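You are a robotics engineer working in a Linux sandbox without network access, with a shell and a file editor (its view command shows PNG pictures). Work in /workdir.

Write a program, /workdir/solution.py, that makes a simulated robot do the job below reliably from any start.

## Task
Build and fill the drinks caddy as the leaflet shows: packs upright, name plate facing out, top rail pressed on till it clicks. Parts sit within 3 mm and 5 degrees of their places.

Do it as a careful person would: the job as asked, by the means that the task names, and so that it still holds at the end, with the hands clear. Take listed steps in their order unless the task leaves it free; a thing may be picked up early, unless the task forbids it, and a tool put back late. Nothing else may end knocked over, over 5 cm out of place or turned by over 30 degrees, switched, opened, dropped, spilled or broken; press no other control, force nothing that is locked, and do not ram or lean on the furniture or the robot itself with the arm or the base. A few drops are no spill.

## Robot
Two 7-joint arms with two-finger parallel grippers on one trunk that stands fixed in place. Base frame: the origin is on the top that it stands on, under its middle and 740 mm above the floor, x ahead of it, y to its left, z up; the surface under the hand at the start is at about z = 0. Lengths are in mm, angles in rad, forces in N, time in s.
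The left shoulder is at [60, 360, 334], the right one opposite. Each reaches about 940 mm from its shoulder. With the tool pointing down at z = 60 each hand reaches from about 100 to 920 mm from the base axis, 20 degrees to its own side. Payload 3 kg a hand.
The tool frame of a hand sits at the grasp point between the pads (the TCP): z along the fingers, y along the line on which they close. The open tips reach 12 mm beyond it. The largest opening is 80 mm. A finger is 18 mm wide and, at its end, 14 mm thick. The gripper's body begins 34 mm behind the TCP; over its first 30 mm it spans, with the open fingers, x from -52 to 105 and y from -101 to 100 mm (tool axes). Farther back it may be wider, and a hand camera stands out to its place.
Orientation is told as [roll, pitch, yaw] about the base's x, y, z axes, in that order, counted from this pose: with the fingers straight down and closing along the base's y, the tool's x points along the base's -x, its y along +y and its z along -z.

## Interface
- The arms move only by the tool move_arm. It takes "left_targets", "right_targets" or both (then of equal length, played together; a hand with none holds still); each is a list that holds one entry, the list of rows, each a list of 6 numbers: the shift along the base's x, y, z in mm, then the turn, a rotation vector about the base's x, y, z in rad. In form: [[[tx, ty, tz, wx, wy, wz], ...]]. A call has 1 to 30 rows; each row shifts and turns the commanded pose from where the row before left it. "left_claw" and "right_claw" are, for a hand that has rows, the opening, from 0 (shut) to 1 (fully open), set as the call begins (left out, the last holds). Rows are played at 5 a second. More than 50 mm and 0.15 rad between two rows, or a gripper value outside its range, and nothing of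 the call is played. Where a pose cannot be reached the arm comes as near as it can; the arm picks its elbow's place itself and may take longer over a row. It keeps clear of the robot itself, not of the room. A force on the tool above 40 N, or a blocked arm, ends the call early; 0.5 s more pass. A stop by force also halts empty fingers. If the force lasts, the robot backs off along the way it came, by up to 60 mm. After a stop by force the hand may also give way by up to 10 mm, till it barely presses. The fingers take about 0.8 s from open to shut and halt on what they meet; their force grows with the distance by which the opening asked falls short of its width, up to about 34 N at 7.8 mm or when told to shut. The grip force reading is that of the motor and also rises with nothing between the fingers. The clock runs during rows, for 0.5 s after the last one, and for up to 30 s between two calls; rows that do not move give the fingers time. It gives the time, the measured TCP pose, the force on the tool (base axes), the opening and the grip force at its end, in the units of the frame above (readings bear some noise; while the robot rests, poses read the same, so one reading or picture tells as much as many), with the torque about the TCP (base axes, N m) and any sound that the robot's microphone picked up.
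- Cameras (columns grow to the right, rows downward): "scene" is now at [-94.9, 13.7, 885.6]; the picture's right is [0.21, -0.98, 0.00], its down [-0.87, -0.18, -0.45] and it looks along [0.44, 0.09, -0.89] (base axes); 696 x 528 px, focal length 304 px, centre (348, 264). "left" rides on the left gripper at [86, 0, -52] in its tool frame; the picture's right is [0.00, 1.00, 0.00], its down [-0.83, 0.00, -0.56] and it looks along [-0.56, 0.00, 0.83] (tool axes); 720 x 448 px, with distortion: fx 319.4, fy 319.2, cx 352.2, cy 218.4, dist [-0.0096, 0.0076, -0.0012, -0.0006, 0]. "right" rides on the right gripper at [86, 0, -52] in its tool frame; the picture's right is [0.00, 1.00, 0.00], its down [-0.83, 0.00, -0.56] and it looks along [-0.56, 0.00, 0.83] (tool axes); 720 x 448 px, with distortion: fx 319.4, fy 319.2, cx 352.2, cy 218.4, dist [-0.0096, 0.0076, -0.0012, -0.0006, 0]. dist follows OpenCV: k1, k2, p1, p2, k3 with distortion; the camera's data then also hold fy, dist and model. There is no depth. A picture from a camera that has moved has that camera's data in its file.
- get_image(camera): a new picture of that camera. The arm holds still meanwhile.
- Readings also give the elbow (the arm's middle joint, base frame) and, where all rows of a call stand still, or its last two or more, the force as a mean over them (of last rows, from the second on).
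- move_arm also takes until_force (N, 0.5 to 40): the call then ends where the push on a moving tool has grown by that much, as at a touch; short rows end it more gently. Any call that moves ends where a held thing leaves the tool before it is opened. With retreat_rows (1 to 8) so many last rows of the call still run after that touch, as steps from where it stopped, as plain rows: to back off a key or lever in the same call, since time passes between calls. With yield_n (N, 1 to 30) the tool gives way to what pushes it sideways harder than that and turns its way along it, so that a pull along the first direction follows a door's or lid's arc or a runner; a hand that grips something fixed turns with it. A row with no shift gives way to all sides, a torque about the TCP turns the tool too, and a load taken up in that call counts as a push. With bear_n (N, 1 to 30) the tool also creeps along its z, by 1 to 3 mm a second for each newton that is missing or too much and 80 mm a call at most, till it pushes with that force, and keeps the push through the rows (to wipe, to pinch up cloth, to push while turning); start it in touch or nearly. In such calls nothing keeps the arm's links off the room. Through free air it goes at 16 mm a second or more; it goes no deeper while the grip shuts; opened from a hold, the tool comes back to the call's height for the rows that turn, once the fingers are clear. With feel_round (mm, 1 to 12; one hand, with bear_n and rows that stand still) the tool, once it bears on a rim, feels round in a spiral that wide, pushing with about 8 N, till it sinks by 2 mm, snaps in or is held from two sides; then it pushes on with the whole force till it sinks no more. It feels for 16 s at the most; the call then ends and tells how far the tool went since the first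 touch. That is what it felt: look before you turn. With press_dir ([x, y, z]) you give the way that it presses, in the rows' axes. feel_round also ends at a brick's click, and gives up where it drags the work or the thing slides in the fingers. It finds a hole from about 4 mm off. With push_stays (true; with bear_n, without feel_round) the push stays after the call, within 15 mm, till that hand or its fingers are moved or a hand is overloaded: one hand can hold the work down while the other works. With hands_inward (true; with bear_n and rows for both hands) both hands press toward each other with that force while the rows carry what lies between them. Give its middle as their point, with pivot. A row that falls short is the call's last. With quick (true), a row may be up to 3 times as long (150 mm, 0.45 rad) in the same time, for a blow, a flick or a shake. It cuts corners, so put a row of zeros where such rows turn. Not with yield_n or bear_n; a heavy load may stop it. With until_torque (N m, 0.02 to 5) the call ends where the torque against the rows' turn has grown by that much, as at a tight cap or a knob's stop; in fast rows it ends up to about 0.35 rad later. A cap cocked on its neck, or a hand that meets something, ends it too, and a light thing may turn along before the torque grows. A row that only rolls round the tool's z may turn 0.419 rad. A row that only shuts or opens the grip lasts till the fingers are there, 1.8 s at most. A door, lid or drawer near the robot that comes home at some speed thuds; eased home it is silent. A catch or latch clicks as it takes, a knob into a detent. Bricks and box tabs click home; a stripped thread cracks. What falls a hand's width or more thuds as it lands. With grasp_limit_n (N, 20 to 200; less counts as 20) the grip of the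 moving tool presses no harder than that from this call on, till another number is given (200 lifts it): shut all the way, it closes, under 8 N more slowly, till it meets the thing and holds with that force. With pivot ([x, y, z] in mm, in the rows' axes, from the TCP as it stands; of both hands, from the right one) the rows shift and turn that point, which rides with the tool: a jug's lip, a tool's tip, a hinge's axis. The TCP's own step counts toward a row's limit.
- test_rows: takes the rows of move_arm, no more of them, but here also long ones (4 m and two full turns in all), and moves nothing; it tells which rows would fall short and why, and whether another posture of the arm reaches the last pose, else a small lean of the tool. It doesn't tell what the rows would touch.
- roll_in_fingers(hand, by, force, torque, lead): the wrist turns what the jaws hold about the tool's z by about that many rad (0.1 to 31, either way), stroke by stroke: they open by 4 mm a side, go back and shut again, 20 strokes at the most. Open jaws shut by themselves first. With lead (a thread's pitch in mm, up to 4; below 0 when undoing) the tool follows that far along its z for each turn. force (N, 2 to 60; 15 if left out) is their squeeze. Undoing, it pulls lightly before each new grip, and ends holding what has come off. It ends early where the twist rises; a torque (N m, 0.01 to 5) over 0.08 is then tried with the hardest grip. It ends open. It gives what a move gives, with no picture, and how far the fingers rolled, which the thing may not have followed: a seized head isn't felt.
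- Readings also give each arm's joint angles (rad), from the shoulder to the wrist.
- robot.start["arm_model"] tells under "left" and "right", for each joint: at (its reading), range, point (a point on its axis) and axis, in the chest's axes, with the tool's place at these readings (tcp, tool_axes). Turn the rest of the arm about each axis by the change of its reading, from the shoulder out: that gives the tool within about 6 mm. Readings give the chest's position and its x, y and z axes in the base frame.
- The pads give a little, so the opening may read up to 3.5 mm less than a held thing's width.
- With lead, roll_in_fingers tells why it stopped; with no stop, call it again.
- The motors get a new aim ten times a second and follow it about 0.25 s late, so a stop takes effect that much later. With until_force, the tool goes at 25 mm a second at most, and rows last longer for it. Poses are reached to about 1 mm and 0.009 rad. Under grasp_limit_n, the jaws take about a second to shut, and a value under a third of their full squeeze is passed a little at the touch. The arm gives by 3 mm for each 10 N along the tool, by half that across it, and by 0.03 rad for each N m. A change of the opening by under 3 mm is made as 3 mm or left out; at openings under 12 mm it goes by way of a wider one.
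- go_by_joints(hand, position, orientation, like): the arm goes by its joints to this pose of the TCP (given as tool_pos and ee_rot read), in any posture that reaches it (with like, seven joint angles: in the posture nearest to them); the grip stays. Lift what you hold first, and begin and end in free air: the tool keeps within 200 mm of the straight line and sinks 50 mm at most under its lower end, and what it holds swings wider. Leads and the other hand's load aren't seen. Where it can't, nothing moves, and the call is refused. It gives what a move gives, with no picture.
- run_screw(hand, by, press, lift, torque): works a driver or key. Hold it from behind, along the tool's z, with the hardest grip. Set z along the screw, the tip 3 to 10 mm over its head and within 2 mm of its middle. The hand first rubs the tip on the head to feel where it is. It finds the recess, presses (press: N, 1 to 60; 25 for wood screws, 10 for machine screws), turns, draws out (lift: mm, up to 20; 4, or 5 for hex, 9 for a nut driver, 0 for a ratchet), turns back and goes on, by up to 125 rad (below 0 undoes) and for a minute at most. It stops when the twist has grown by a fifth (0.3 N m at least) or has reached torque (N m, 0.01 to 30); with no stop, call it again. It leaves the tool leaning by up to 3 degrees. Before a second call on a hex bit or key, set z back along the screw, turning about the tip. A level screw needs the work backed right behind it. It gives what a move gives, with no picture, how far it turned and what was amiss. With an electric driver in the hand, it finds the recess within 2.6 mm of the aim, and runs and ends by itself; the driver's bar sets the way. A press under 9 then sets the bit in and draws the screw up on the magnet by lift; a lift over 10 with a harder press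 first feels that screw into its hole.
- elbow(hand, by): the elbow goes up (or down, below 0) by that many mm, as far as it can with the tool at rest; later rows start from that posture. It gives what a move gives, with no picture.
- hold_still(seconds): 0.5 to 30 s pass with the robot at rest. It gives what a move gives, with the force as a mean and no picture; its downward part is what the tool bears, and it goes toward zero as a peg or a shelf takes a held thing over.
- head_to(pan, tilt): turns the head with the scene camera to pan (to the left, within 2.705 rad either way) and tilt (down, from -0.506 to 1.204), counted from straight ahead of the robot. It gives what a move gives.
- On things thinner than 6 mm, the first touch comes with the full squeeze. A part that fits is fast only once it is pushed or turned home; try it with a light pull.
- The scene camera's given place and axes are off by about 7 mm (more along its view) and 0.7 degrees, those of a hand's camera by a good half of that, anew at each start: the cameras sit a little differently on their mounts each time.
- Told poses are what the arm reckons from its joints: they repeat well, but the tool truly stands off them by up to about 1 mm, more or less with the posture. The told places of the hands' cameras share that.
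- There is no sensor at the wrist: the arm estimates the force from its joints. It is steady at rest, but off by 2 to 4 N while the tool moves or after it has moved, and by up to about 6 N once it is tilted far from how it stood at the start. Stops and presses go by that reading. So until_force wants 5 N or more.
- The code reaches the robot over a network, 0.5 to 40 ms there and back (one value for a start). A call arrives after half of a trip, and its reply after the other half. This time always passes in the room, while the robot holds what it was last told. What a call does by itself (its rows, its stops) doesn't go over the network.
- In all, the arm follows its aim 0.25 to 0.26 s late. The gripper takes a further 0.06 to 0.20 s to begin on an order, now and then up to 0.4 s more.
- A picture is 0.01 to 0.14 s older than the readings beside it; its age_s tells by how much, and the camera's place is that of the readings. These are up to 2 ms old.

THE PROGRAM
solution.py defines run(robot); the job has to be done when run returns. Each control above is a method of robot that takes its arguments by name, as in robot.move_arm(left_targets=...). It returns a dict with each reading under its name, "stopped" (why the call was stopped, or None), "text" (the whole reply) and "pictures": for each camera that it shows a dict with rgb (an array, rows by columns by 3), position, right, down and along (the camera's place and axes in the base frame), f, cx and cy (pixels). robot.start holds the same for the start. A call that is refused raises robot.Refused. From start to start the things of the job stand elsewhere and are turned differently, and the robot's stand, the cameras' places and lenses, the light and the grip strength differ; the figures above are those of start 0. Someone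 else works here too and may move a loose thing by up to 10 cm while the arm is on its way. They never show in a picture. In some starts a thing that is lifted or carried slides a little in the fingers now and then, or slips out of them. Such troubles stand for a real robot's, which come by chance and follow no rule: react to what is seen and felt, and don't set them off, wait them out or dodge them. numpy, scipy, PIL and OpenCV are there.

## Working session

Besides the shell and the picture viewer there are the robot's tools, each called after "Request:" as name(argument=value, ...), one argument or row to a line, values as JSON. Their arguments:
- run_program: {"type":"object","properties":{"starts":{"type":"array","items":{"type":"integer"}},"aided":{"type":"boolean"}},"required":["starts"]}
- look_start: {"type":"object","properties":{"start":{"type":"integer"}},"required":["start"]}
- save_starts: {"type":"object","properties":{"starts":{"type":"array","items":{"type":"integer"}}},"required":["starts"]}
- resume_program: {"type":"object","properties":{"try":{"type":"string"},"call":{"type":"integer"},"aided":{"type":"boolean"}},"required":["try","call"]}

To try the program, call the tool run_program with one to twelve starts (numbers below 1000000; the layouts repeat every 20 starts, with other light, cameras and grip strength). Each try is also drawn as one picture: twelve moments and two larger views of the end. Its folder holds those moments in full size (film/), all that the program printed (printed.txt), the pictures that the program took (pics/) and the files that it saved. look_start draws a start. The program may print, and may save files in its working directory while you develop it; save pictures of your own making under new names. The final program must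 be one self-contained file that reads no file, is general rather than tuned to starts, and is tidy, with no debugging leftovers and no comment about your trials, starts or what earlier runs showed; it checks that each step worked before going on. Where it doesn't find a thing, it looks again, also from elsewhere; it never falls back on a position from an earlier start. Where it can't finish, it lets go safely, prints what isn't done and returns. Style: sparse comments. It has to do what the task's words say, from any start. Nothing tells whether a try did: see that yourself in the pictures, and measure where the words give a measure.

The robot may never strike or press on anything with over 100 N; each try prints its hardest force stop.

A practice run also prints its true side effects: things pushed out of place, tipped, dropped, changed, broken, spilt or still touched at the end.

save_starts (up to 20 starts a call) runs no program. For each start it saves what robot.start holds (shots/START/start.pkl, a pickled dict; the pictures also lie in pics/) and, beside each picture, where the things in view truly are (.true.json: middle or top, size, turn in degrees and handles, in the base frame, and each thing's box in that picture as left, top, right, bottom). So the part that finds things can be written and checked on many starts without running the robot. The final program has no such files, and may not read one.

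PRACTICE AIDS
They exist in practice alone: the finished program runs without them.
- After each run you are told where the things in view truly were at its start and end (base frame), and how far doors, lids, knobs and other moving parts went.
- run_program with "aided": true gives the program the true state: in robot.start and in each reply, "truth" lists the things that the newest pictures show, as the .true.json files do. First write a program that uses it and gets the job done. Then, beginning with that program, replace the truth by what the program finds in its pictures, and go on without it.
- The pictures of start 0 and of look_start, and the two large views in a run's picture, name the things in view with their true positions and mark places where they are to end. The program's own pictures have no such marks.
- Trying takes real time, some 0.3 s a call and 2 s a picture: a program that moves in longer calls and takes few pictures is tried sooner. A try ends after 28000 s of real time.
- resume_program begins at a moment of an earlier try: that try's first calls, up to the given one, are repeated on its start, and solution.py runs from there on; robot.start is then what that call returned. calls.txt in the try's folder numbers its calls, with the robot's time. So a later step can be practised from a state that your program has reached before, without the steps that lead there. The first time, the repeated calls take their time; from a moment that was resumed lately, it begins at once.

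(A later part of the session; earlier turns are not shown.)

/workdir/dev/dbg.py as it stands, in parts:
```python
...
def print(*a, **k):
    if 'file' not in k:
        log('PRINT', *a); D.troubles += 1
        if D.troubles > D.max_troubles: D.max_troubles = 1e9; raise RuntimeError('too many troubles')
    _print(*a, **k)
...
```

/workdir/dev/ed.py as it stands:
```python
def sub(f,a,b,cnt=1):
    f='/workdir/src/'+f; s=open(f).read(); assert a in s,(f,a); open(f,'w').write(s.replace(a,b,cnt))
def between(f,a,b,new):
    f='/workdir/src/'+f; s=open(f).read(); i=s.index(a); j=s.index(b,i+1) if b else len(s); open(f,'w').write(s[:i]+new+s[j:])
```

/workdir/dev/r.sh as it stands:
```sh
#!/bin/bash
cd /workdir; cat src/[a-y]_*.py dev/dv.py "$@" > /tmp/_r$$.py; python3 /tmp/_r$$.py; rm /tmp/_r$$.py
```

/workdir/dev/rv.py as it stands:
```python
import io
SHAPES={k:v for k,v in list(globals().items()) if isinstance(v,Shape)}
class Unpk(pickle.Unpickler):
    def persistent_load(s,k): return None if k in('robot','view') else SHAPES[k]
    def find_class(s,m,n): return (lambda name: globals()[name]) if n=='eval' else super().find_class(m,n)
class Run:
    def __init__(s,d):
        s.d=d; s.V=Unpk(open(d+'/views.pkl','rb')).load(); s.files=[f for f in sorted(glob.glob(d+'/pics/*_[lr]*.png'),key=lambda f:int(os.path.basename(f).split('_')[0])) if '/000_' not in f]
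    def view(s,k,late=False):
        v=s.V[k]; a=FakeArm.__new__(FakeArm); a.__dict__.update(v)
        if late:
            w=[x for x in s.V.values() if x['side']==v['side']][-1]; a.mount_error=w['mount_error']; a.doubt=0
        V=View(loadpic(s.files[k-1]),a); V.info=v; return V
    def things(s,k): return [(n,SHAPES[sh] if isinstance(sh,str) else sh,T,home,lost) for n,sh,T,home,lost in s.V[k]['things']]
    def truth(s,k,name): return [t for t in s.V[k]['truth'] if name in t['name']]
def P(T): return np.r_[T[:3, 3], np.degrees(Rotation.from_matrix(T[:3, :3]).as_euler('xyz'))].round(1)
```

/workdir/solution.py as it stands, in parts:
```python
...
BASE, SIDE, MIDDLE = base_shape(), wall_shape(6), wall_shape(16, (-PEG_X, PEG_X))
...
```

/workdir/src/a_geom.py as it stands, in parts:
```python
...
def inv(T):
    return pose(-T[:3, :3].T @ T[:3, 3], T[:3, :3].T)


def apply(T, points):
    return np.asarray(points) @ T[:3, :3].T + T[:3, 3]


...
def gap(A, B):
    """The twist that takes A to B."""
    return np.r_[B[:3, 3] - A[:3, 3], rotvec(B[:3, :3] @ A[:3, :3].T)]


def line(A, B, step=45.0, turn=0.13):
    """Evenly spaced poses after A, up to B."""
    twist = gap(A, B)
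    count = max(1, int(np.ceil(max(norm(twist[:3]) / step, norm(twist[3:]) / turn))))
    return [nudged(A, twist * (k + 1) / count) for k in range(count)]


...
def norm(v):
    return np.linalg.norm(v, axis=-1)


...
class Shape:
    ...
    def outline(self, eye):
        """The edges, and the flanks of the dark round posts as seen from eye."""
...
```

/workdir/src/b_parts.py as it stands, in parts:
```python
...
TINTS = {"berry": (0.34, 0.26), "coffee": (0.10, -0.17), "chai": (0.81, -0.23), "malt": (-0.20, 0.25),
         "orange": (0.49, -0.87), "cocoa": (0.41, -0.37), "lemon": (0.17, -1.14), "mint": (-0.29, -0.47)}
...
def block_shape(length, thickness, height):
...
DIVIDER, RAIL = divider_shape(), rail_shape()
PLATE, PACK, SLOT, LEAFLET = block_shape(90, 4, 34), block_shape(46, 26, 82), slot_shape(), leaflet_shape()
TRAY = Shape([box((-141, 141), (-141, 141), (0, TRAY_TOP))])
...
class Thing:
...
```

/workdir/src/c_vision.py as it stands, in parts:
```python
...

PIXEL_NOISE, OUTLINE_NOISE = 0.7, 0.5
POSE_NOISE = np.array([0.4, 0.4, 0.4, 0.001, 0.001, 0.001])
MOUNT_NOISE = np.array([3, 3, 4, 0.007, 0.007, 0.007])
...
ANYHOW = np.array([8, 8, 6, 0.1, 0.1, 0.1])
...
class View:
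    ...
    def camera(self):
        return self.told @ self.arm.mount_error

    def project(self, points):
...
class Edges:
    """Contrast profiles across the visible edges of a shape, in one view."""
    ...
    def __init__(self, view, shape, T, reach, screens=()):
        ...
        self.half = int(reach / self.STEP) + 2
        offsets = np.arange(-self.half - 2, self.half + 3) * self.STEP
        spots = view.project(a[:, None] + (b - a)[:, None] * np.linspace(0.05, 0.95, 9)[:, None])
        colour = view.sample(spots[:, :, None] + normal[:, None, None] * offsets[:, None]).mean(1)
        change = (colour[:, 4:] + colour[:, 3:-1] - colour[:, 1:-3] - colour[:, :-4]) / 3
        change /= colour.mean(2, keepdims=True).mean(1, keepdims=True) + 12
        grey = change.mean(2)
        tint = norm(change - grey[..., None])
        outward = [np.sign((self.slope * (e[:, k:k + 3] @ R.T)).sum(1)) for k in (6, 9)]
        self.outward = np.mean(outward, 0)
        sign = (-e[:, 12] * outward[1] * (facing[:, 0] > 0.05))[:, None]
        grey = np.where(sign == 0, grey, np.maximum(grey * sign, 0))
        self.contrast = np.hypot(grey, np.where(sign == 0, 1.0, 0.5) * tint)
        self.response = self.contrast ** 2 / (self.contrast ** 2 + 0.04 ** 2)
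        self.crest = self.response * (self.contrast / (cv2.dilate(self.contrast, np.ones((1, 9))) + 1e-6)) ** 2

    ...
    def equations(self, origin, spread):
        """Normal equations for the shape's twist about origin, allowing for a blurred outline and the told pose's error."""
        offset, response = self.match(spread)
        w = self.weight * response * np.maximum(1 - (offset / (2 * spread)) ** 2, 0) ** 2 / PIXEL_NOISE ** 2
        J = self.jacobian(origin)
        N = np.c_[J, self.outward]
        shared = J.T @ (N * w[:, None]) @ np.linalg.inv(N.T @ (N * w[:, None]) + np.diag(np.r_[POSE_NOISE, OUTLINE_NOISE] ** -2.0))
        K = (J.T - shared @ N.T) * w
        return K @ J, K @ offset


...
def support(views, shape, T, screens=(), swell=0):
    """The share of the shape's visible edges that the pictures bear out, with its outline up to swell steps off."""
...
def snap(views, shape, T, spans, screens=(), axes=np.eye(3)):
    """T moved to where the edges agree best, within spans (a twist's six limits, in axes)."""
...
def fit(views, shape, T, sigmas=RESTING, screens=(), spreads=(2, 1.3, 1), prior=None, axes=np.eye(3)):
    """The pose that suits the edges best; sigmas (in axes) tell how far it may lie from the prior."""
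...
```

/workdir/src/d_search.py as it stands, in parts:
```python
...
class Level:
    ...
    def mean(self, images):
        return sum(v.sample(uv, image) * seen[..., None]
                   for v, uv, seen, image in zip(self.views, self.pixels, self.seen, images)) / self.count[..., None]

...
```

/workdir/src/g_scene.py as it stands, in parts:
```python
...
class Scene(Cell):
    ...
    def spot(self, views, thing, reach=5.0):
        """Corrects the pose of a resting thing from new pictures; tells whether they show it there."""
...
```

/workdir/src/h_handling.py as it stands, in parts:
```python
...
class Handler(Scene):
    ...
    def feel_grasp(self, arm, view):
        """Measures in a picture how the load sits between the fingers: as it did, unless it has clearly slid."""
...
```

View /workdir/v/m.png

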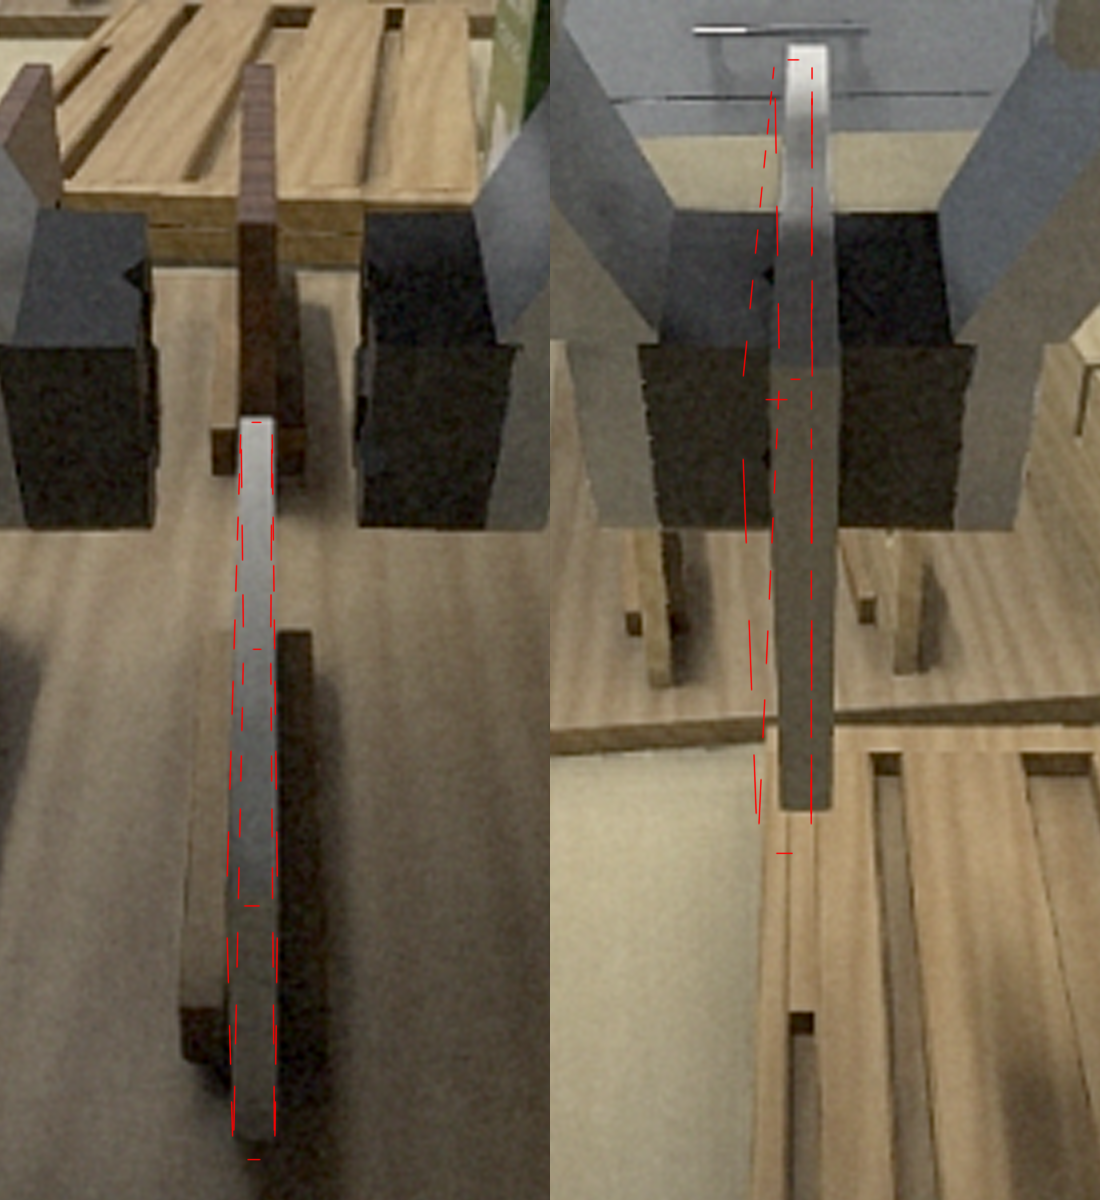

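```bash
cd /workdir && cat > /tmp/e.py <<'E'
from ed import *
sub('c_vision.py','PIXEL_NOISE, OUTLINE_NOISE = 0.7, 0.5\n','PIXEL_NOISE, BLUR_NOISE, SURFACE_NOISE = 0.7, 0.5, 0.12\n')
sub('c_vision.py','''        outward = [np.sign((self.slope * (e[:, k:k + 3] @ R.T)).sum(1)) for k in (6, 9)]
        self.outward = np.mean(outward, 0)
        sign = (-e[:, 12] * outward[1] * (facing[:, 0] > 0.05))[:, None]
''','''        outward = np.array([(self.slope * (e[:, k:k + 3] @ R.T)).sum(1) for k in (6, 9)])
        self.outward, self.bulge = np.sign(outward).mean(0), outward.sum(0)
        sign = (-e[:, 12] * np.sign(outward[1]) * (facing[:, 0] > 0.05))[:, None]
''')
sub('c_vision.py','''        N = np.c_[J, self.outward]
        shared = J.T @ (N * w[:, None]) @ np.linalg.inv(N.T @ (N * w[:, None]) + np.diag(np.r_[POSE_NOISE, OUTLINE_NOISE] ** -2.0))
''','''        N, noise = np.c_[J, self.outward, self.bulge], np.r_[POSE_NOISE, BLUR_NOISE, SURFACE_NOISE]
        shared = (J.T * w) @ N @ np.linalg.inv((N.T * w) @ N + np.diag(noise ** -2.0))
''')
sub('c_vision.py','w = self.weight * response *','w = np.sqrt(self.weight * self.share) * response *')
sub('b_parts.py','block_shape(90, 4, 34)','block_shape(90, 4.2, 34)')
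E
PYTHONPATH=dev python3 /tmp/e.py; cat > /tmp/t.py <<'E'
np.set_printoptions(precision=2,suppress=True,linewidth=200)
runs=[d for d in sorted(glob.glob('runs/009_*')+glob.glob('runs/011_*'))]
for d in runs:
    R=Run(d); last=None
    for k in R.V:
        nm=R.V[k]['held']
        if nm and nm!=last and nm not in TINTS:
            v=R.view(k-1); th=R.things(k-1); T0=[t for t in R.things(k) if t[0]==nm]; T1=[t for t in th if t[0]==nm]
            i=int(np.argmax([norm(a[2][:3,3]-b[2][:3,3]) for a,b in zip(T0,T1)])); sh=T1[i][1]
            s=Scene.__new__(Scene); s.arms={}; s.things=[Thing(t[0],t[1],t[2]) for t in th]; s.base=s.things[0]; t=[x for x in s.things if x.name==nm][i]
            ok=s.spot([v],t); tr=sorted(R.V[k-1]['truth'],key=lambda u:norm(t.middle-u['centre']))[0]
            ch=inv(T0[i][2])@t.T
            v=R.view(k); a=v.arm; a.held=t; a.grasp=inv(ch)@a.grasp; g=a.grasp
            Handler.feel_grasp(None,a,v); T=v.tool@inv(a.grasp); c=apply(T,(sh.lo+sh.hi)/2); t2=sorted(R.V[k]['truth'],key=lambda u:norm(c-u['centre']))[0]
            print(d[-2:],k,nm,ok,'hover d',(t.middle-tr['centre'])@t.T[:3,:3],'in-hand change',gap(inv(g),inv(a.grasp))*(1,1,1,57,57,57),'%.2f'%support([v],sh,T,swell=2),'d',(c-t2['centre'])@T[:3,:3])
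        last=nm
E
dev/r.sh dev/rv.py /tmp/t.py
```

```text
28 27 name plate True hover d [-0.01 -0.04  0.24] in-hand change [-0.69  0.65 -0.09  0.01  0.1  -0.01] 0.82 d [-0.06 -0.9   0.85]
30 27 name plate True hover d [-0.44  1.4   0.26] in-hand change [-0.02 -1.16 -0.24 -0.02 -0.05  0.06] 0.79 d [2.04 0.42 0.13]
42 30 name plate True hover d [-0.43 -0.92  0.02] in-hand change [-0.    0.47  0.03  0.01 -0.08  0.11] 0.66 d [-0.62  0.26  0.39]
44 31 name plate True hover d [-0.41 -1.4   0.25] in-hand change [-1.81 -0.74 -1.3   0.    0.14  0.06] 0.86 d [-1.27 -0.68  0.97]
24 30 name plate True hover d [-1.71  0.59  0.21] in-hand change [ 0.9   1.09  0.11  0.03 -0.1  -0.06] 0.77 d [ 0.27 -1.42  0.37]
24 34 long side True hover d [-1.55 -0.08  0.08] in-hand change [ 0.67 -0.07  0.08  0.01  0.13 -0.06] 0.61 d [-0.99  0.08  0.26]
24 38 long side True hover d [1.14 0.44 0.02] in-hand change [ 0.73  0.04  0.11 -0.02 -0.12  0.04] 0.71 d [-0.04  0.77 -0.49]
24 42 long side True hover d [-0.4   0.49 -0.03] in-hand change [ 0.3  -0.02  0.09  0.02 -0.06 -0.16] 0.70 d [-0.21  0.28 -0.42]
24 58 middle wall True hover d [-0.12  0.52  0.22] in-hand change [ 1.83 -0.02 -3.1   0.01  4.46  0.1 ] 0.55 d [-1.07  0.14  1.94]
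24 62 divider True hover d [ 0.44 -0.3   0.11] in-hand change [-1.43  0.52  0.47 -0.03  1.62 -0.25] 0.82 d [-0.64  0.36 -1.45]
31 27 name plate True hover d [ 0.17 -0.02  0.05] in-hand change [-0.79 -1.56 -1.62  0.    0.4  -0.06] 0.74 d [1.3  0.2  0.85]
34 45 name plate True hover d [-0.23 -0.94  0.15] in-hand change [-0.13 -0.63 -0.04 -0.    0.01  0.07] 0.74 d [ 0.08 -1.51  0.78]
```

```bash
cd /workdir && cat > /tmp/t.py <<'E'
R=Run('runs/011_start24'); ims=[]
def crop(k,box,s,items):
    v=R.view(k); im=(255*(v.rgb/255)**.6).astype(np.uint8); im=cv2.resize(im,None,fx=s,fy=s,interpolation=cv2.INTER_CUBIC)
    for sh,T in items(v):
        E=Edges(v,sh,T,2); ed=sh.outline(apply(inv(T),v.camera[:3,3]))
        for e in ed[E.index]:
            u=((v.project(apply(T,e[:6].reshape(2,3)))+.5)*s-.5)*16; u=u.mean(0)+(u-u.mean(0))*.4; cv2.line(im,tuple(u[0].astype(int)),tuple(u[1].astype(int)),(255,0,0),1,cv2.LINE_AA,4)
    x0,y0,x1,y1=[int(b*s) for b in box]; return im[::-1,::-1][y0:y1,x0:x1]
def side(v):
    th=[t for t in R.things(43) if t[0]=='long side' and t[3] is not None][0]; return [(SIDE,fit([v],SIDE,snap([v],SIDE,th[2],(3,3,1,0,0,.01)),ANYHOW/5))]
def mid(v): return [(MIDDLE,v.tool@inv(v.arm.grasp))]
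a=crop(43,(540,0,720,448),3,side); b=crop(59,(270,0,450,448),3,mid); c=crop(60,(270,0,450,448),3,lambda v:[(MIDDLE,[t for t in R.things(61) if t[0]=='middle wall'][0][2])])
cv2.imwrite('v/m.png',np.hstack([a,b,c])[...,::-1])
E
dev/r.sh dev/rv.py /tmp/t.py
```

```text
(no output)
```

View /workdir/v/m.png

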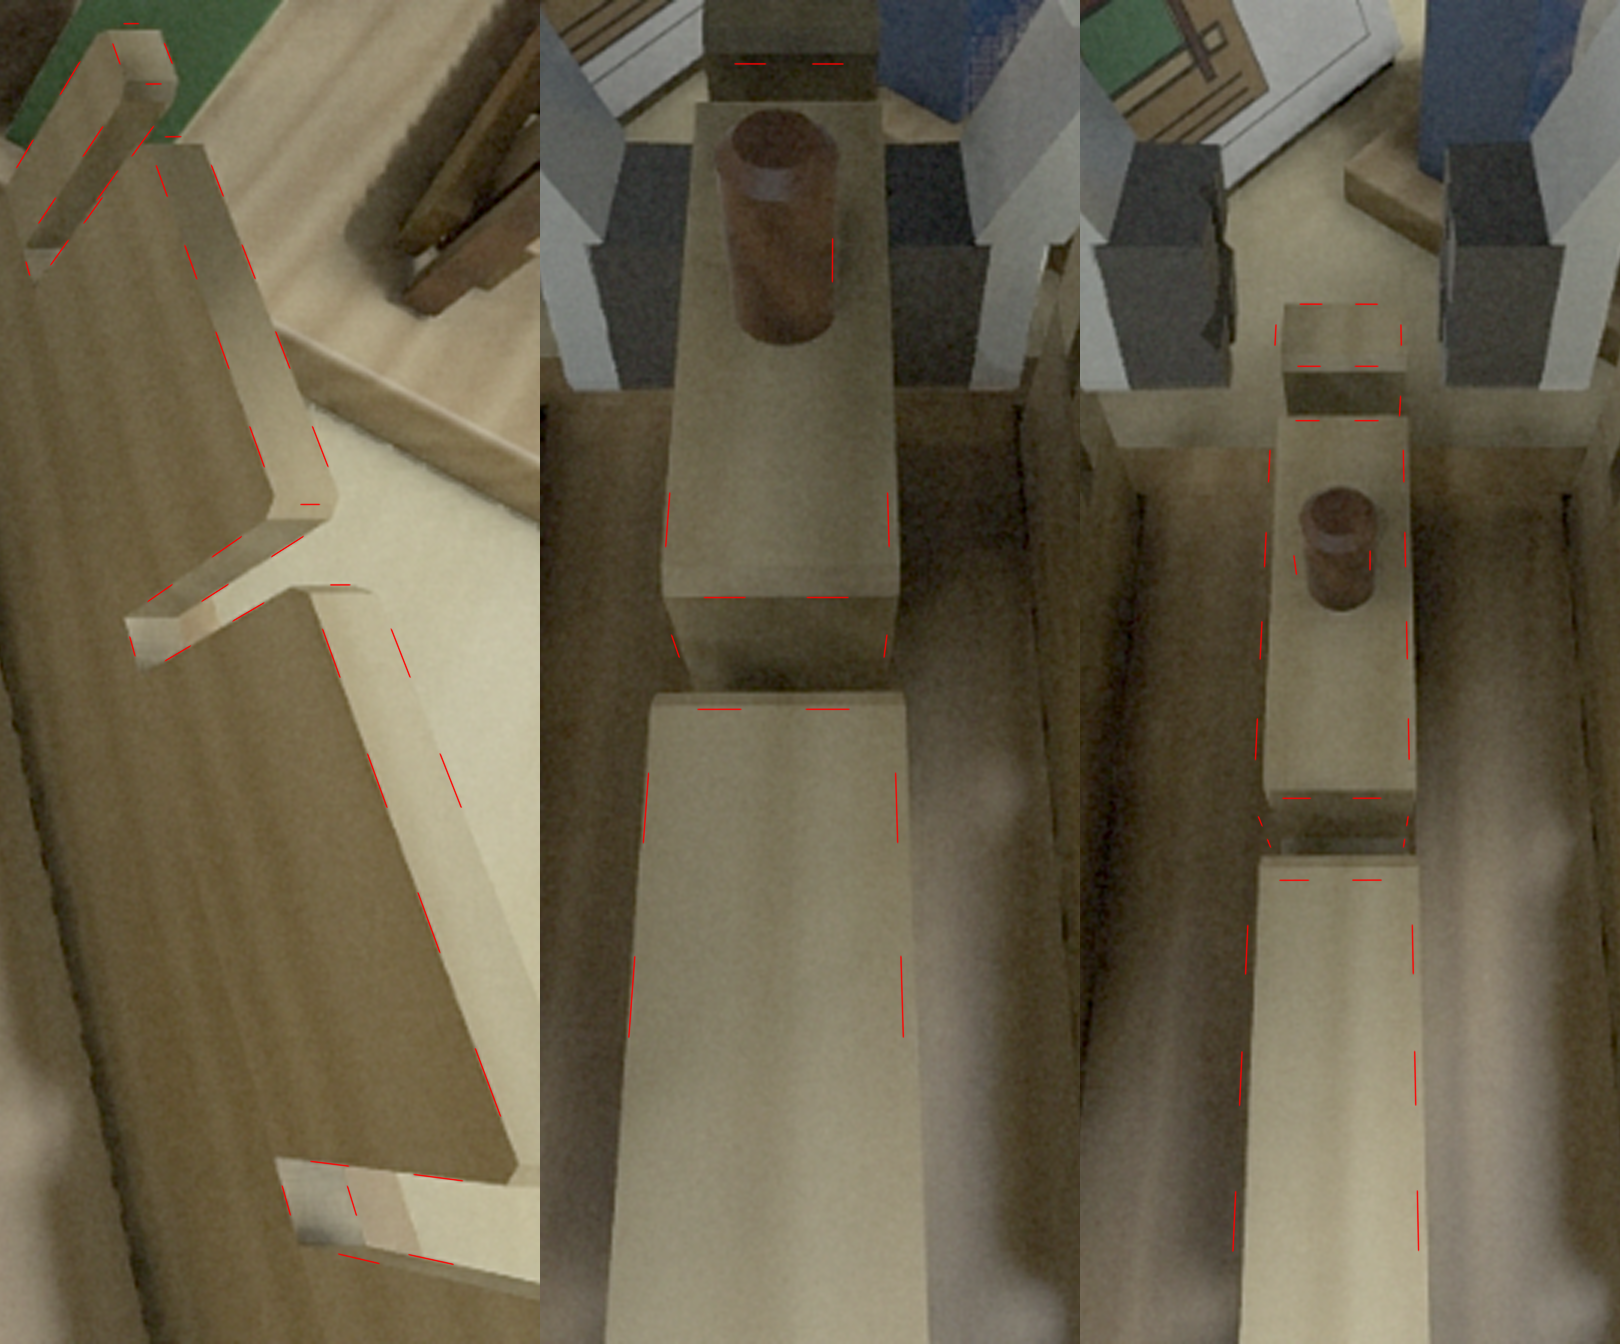

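```bash
cd /workdir && wc -l src/*.py && cat src/a_geom.py src/b_parts.py
```

```text
  170 src/a_geom.py
  171 src/b_parts.py
  218 src/c_vision.py
  162 src/d_search.py
  141 src/e_arm.py
  111 src/f_cell.py
  224 src/g_scene.py
  159 src/h_handling.py
  195 src/i_job.py
 1551 total
"""Builds and fills the drinks caddy: name plate, walls, dividers, packs, top rail."""
import copy
import itertools
from collections import namedtuple

import cv2
import numpy as np
from scipy.optimize import linear_sum_assignment
from scipy.sparse.csgraph import dijkstra
from scipy.spatial.transform import Rotation

PI = np.pi
EX, EY, EZ = np.eye(3)
CORNERS = np.array(list(itertools.product((-1.0, 1.0), repeat=3)))


class Trouble(Exception):
    """A step did not work."""


# ---------------------------------------------------------------- geometry

def rot(vector):
    return cv2.Rodrigues(np.asarray(vector, float))[0]


def rotvec(matrix):
    return Rotation.from_matrix(matrix).as_rotvec()


def pose(p=(0, 0, 0), R=np.eye(3)):
    T = np.eye(4)
    T[:3, :3], T[:3, 3] = R, p
    return T


def flat(x, y, z, yaw=0.0):
    return pose((x, y, z), rot(EZ * yaw))


def inv(T):
    return pose(-T[:3, :3].T @ T[:3, 3], T[:3, :3].T)


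def apply(T, points):
    return np.asarray(points) @ T[:3, :3].T + T[:3, 3]


def shifted(T, by):
    return pose(T[:3, 3] + by, T[:3, :3])


def nudged(T, twist):
    """T shifted and turned about its own origin, in outer axes."""
    return pose(T[:3, 3] + twist[:3], rot(twist[3:]) @ T[:3, :3])


def gap(A, B):
    """The twist that takes A to B."""
    return np.r_[B[:3, 3] - A[:3, 3], rotvec(B[:3, :3] @ A[:3, :3].T)]


def line(A, B, step=45.0, turn=0.13):
    """Evenly spaced poses after A, up to B."""
    twist = gap(A, B)
    count = max(1, int(np.ceil(max(norm(twist[:3]) / step, norm(twist[3:]) / turn))))
    return [nudged(A, twist * (k + 1) / count) for k in range(count)]


def yaw_of(T):
    return np.arctan2(T[1, 0], T[0, 0])


def wrap(angle):
    return (angle + PI) % (2 * PI) - PI


def norm(v):
    return np.linalg.norm(v, axis=-1)


def around(middle, half):
    return middle - half, middle + half


def box(x, y, z):
    return np.array([x, y, z], float).T


def hidden(eye, points, boxes):
    """Whether a box lies between the eye and each point."""
    ray = (points - eye)[:, None, :]
    ray = np.where(np.abs(ray) < 1e-9, 1e-9, ray)
    a, b = (boxes[:, 0] - eye) / ray, (boxes[:, 1] - eye) / ray
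    enter, leave = np.minimum(a, b).max(-1), np.maximum(a, b).min(-1)
    return ((enter < leave) & (leave > 0) & (enter < 1)).any(-1)


def solids(boxes, poses):
    """The boxes at each pose, as rows of middle, half sizes and axes."""
    poses = np.reshape(poses, (-1, 4, 4))
    middle = boxes.mean(1) @ poses[:, :3, :3].transpose(0, 2, 1) + poses[:, None, :3, 3]
    half = np.tile((boxes[:, 1] - boxes[:, 0]) / 2, (len(poses), 1))
    return np.c_[middle.reshape(-1, 3), half, np.repeat(poses[:, :3, :3].reshape(-1, 9), len(boxes), 0)]


def separations(first, second, cap):
    """For each solid of the first set, its least gap to the second (below 0: overlap), or cap if that is less."""
    axes = second[:, 6:].reshape(-1, 3, 3)
    local = np.einsum("abi,bij->abj", first[:, None, :3] - second[:, :3], axes)
    i, j = np.nonzero((np.abs(local) - second[:, 3:6]).max(-1) - norm(first[:, None, 3:6]) < cap)
    a, b = first[i], second[j]
    back = a[:, 6:].reshape(-1, 3, 3).transpose(0, 2, 1)
    C = back @ axes[j]
    t = back @ (b[:, :3] - a[:, :3])[..., None]
    A, ha, hb = np.abs(C), a[:, 3:6, None], b[:, None, 3:6]
    p, q = [1, 2, 0], [2, 0, 1]
    faces = np.maximum(np.abs(t[..., 0]) - ha[..., 0] - (A * hb).sum(2),
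                       np.abs((C * t).sum(1)) - hb[:, 0] - (A * ha).sum(1))
    crossed = (np.abs(t[:, q] * C[:, p] - t[:, p] * C[:, q]) - ha[:, p] * A[:, q] - ha[:, q] * A[:, p]
               - hb[..., p] * A[..., q] - hb[..., q] * A[..., p])
    crossed = np.where(A < 0.999, crossed / np.sqrt(np.maximum(1 - C ** 2, 1e-6)), -np.inf)
    least = np.full(len(first), float(cap))
    np.minimum.at(least, i, np.maximum(faces.max(1), crossed.max((1, 2))))
    return least


def separation(first, second, cap=60.0):
    return separations(first, second, cap).min()


class Shape:
    """Solid boxes and the edges that show in a picture, in a part's own axes."""

    def __init__(self, boxes):
        self.boxes = np.array(boxes, float)
        self.lo, self.hi = self.boxes[:, 0].min(0), self.boxes[:, 1].max(0)
        self.edges, self.posts = np.zeros((0, 13)), []

    def edge(self, a, b, face, other, bright=0):
        """An edge between two faces; bright is 1 where `face` is the brighter side, -1 where darker."""
        a, b = np.array(a, float), np.array(b, float)
        cuts = np.linspace(a, b, int(np.ceil(norm(b - a) / 12)) + 1)
        rows = [np.r_[p, q, face, other, bright] for p, q in zip(cuts, cuts[1:])]
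        self.edges = np.vstack([self.edges, rows])

    def rim(self, x, y, z, up=1, hole=False, bright=0, trim=0.8):
        """The four edges round a level rectangle."""
        out = -1 if hole else 1
        for i, s in enumerate((-out, out)):
            self.edge((x[0] + trim, y[i], z), (x[1] - trim, y[i], z), up * EZ, s * EY, bright)
            self.edge((x[i], y[0] + trim, z), (x[i], y[1] - trim, z), up * EZ, s * EX, bright)

    def uprights(self, x, y, z, notch=False):
        for (i, sx), (j, sy) in itertools.product(enumerate((-1, 1)), repeat=2):
            self.edge((x[i], y[j], z[0]), (x[i], y[j], z[1]), sy * EY, (-sx if notch else sx) * EX)

    def outline(self, eye):
        """The edges, and the flanks of the dark round posts as seen from eye."""
        rows = [self.edges]
        for x, radius, z0, z1 in self.posts:
            toward = np.r_[eye[0] - x, eye[1], 0]
            near = min(radius / norm(toward), 0.9)
            toward /= norm(toward)
            cuts = np.linspace(z0, z1, int((z1 - z0) / 12) + 2)
            for side in (-1, 1):
                out = toward * near + side * np.cross(EZ, toward) * np.sqrt(1 - near ** 2)
                p = x * EX + radius * out
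                rows.append([np.r_[p + a * EZ, p + b * EZ, toward, out, -1] for a, b in zip(cuts, cuts[1:])])
        return np.vstack(rows)


# ---------------------------------------------------------------- parts (mm; x along the part, z up from its foot)

TRAY_TOP, BASE_TOP, GROOVE_FLOOR, WALL_TOP = 10.0, 18.0, 10.0, 64.0
FLOORS = (0, TRAY_TOP, BASE_TOP)
SIDE_Y, PLATE_Y, ROW_Y = 41.0, -61.0, 23.0
NOTCH_X = (-112.0, -56.0, 0.0, 56.0, 112.0)
CELL_X = (-84.0, -28.0, 28.0, 84.0)
PEG_X, PEG_HEIGHT, NOTCH_DEPTH, NOTCH_HALF = 84.0, 14.0, 23.2, 3.6
BACK_ROW = ("berry", "coffee", "chai", "malt")
FRONT_ROW = ("orange", "cocoa", "lemon", "mint")
TINTS = {"berry": (0.34, 0.26), "coffee": (0.10, -0.17), "chai": (0.81, -0.23), "malt": (-0.20, 0.25),
         "orange": (0.49, -0.87), "cocoa": (0.41, -0.37), "lemon": (0.17, -1.14), "mint": (-0.29, -0.47)}


def slot_shape():
    shape = Shape([box((-138, 138), (-70, 70), (0, BASE_TOP))])
    shape.rim(around(0, 45.5), around(PLATE_Y, 2.65), BASE_TOP, hole=True, bright=1)
    return shape


def base_shape():
    shape = slot_shape()
    shape.rim((-138, 138), (-70, 70), BASE_TOP)
    for y, half in ((-SIDE_Y, 3.75), (0, 8.75), (SIDE_Y, 3.75)):
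        shape.rim(around(0, 127.75), around(y, half), BASE_TOP, hole=True, bright=1)
    return shape


def leaflet_shape():
    shape = Shape([box((-210, 210), (0, 4), (0, 297))])
    for side in (-1, 1):
        shape.edge((210 * side, 0, 3), (210 * side, 0, 294), -EY, side * EX, bright=1)
    shape.edge((-208, 0, 297), (208, 0, 297), -EY, EZ, bright=1)
    shape.edge((-208, 0, 0), (208, 0, 0), -EY, -EZ)
    return shape


def block_shape(length, thickness, height):
    x, y = around(0, length / 2), around(0, thickness / 2)
    shape = Shape([box(x, y, (0, height))])
    shape.rim(x, y, height)
    shape.rim(x, y, 0, up=-1)
    shape.uprights(x, y, (1, height - 1))
    return shape


def wall_shape(thickness, pegs=()):
    y, top = around(0, thickness / 2), WALL_TOP - GROOVE_FLOOR
    floor = top - NOTCH_DEPTH
    ends = [-127] + [x + s * NOTCH_HALF for x in NOTCH_X for s in (-1, 1)] + [127]
    teeth = list(zip(ends[::2], ends[1::2]))
    shape = Shape([box((-127, 127), y, (0, floor))] + [box(x, y, (floor, top)) for x in teeth]
                  + [box(around(x, 4), (-4, 4), (top, top + PEG_HEIGHT)) for x in pegs])
    for x in teeth:
        shape.rim((x[0] + 0.6, x[1] - 0.6), y, top)
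    for x in NOTCH_X:
        shape.uprights(around(x, NOTCH_HALF), y, (floor + 1, top - 2), notch=True)
        for side in y:
            shape.edge((x - 3, side, floor), (x + 3, side, floor), EZ, np.sign(side) * EY)
    shape.uprights((-127, 127), y, (9, top - 2))
    shape.posts = [(x, 3.95, top + 2, top + PEG_HEIGHT - 2) for x in pegs]
    return shape


def divider_shape():
    y, top = (-3, 3), WALL_TOP - BASE_TOP
    notches = [around(-SIDE_Y, NOTCH_HALF), around(0, 5 + NOTCH_HALF), around(SIDE_Y, NOTCH_HALF)]
    ends = [-53, *np.ravel(notches), 53]
    shape = Shape([box((-53, 53), y, (NOTCH_DEPTH, top))]
                  + [box(x, y, (0, NOTCH_DEPTH)) for x in zip(ends[::2], ends[1::2])])
    bevelled = around(0, 52.85), around(0, 2.85)
    shape.rim(*bevelled, top - 0.15)
    shape.uprights(*bevelled, (1, top - 1))
    for side in (-1, 1):
        shape.edge((52.85 * side, -2.2, 0.15), (52.85 * side, 2.2, 0.15), side * EX, -EZ)
    for x in notches:
        shape.uprights(x, y, (10, NOTCH_DEPTH - 1), notch=True)
        for side in y:
            shape.edge((x[0] + 1, side, NOTCH_DEPTH), (x[1] - 1, side, NOTCH_DEPTH), -EZ, np.sign(side) * EY)
    return shape


def rail_shape():
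    x, y, z = around(0, 93.4), around(0, 7.6), (58.0, 72.4)
    shape = Shape([box(x, y, z)] + [box(around(s * PEG_X, 6), (-6, 6), (0, z[0])) for s in (-1, 1)])
    shape.rim(x, y, z[1], trim=2)
    shape.rim(x, y, z[0], up=-1, trim=2)
    shape.uprights(x, y, (z[0] + 2, z[1] - 2))
    for s in (-1, 1):
        shape.posts.append((s * PEG_X, 7.9, 3, z[0] - 3))
        for angle in np.arange(8) * PI / 4:
            out = rot(EZ * angle) @ EX
            middle, half = s * PEG_X * EX + 7.7 * out, 2.2 * np.cross(EZ, out)
            shape.edge(middle - half, middle + half, -EZ, out)
    return shape


def built_shape(parts):
    """The base with the edges of the given (shape, pose) parts added, and without the rims that they fill."""
    built = Shape(BASE.boxes)
    built.edges = BASE.edges
    for shape, T in parts:
        local = apply(inv(T), (built.edges[:, :3] + built.edges[:, 3:6]) / 2)
        covered = ((local > shape.lo - 1.5) & (local < shape.hi + 1.5)).all(1) & (built.edges[:, 12] > 0)
        e = shape.edges
        added = np.c_[apply(T, e[:, :3]), apply(T, e[:, 3:6]), e[:, 6:9] @ T[:3, :3].T, e[:, 9:12] @ T[:3, :3].T, e[:, 12]]
        built.edges = np.vstack([built.edges[~covered], added])
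    return built


BASE, SIDE, MIDDLE = base_shape(), wall_shape(6), wall_shape(16, (-PEG_X, PEG_X))
DIVIDER, RAIL = divider_shape(), rail_shape()
PLATE, PACK, SLOT, LEAFLET = block_shape(90, 4.2, 34), block_shape(46, 26, 82), slot_shape(), leaflet_shape()
TRAY = Shape([box((-141, 141), (-141, 141), (0, TRAY_TOP))])
RESTS = (np.eye(3), rot(EX * PI / 2), rot(EY * PI / 2))
ABOUT_FACE, HEAD_DOWN = flat(0, 0, 0, PI), pose((0, 0, 82), rot(EY * PI))
LEAFLET_LEAN, LEAFLET_X = np.radians(30), 492.0

# The hand in the tool's axes: palm, body, camera, the box opposite it, wrist.
HAND = np.array([box((-20, 20), (-101, 101), (-58, -34)), box((-31, 31), (-103, 103), (-105, -58)),
                 box((20, 106), (-18, 18), (-95, -36)), box((-53, -20), (-20, 20), (-90, -34)),
                 box((-52, 52), (-52, 52), (-165, -105)), box((-70, 70), (-70, 70), (-290, -165))])

# The room: table, back wall, shelf, the robot's two columns and its camera mast.
ROOM = np.array([box((-200, 900), (-1200, 1200), (-100, 0)), box((728, 900), (-1200, 1200), (0, 900)),
                 box((425, 900), (-1200, 1200), (640, 900)), box((-100, 75), (-60, 60), (0, 900)),
                 box((-100, 135), (280, 440), (0, 400)), box((-100, 135), (-440, -280), (0, 400))])


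def finger_boxes(width):
    """Both fingers in the tool's axes, as stacked boxes."""
    steps = ((12, 2, 0, 15), (2, -7, 0, 18), (-7, -20, 7, 23), (-20, -40, 10, 27))
    return np.array([box((-10, 10), sorted((s * (width / 2 + inner), s * (width / 2 + outer))), (z1, z0))
                     for s in (-1, 1) for z0, z1, inner, outer in steps])


def pads_shape(width):
    """The edges of the dark pads that the hand's camera sees, in the tool's axes."""
    shape, w = Shape([box((0, 1), (0, 1), (-200, -199))]), width / 2
    for s in (-1, 1):
        shape.edge((8.25, s * (w + 1), 9.2), (8.25, s * (w + 7), 9.2), EX, EZ, -1)
        shape.edge((-8.25, s * (w + 1), -6.4), (-8.25, s * (w + 6), -6.4), -EZ, -EX, -1)
        shape.edge((8.25, s * (w + 9.45), -4.5), (8.25, s * (w + 9.45), 7), EX, s * EY, -1)
        shape.edge((6, s * (w + 7.93), -6.4), (-6, s * (w + 7.93), -6.4), -EZ, s * EY, -1)
    return shape


def hand(poses, width):
    return solids(np.vstack([HAND, finger_boxes(width)]), poses)


def levelled(shape, T):
    """T laid exactly on the floor that it nearly rests on, if there is one."""
    k = np.abs(T[2, :3]).argmax()
    tilt = np.cross(T[:3, k] * np.sign(T[2, k]), EZ)
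    middle = (shape.lo + shape.hi) / 2
    level = nudged(T @ pose(middle), np.r_[0, 0, 0, tilt]) @ pose(-middle)
    lift = min(np.array(FLOORS) - apply(level, [shape.lo, shape.hi])[:, 2].min(), key=abs)
    return shifted(level, EZ * lift) if abs(lift) < 2.5 and norm(tilt) < 0.03 else T


class Thing:
    def __init__(self, name, shape, T):
        self.name, self.shape, self.T = name, shape, T
        self.home, self.lost = None, False

    @property
    def middle(self):
        return apply(self.T, (self.shape.lo + self.shape.hi) / 2)
```

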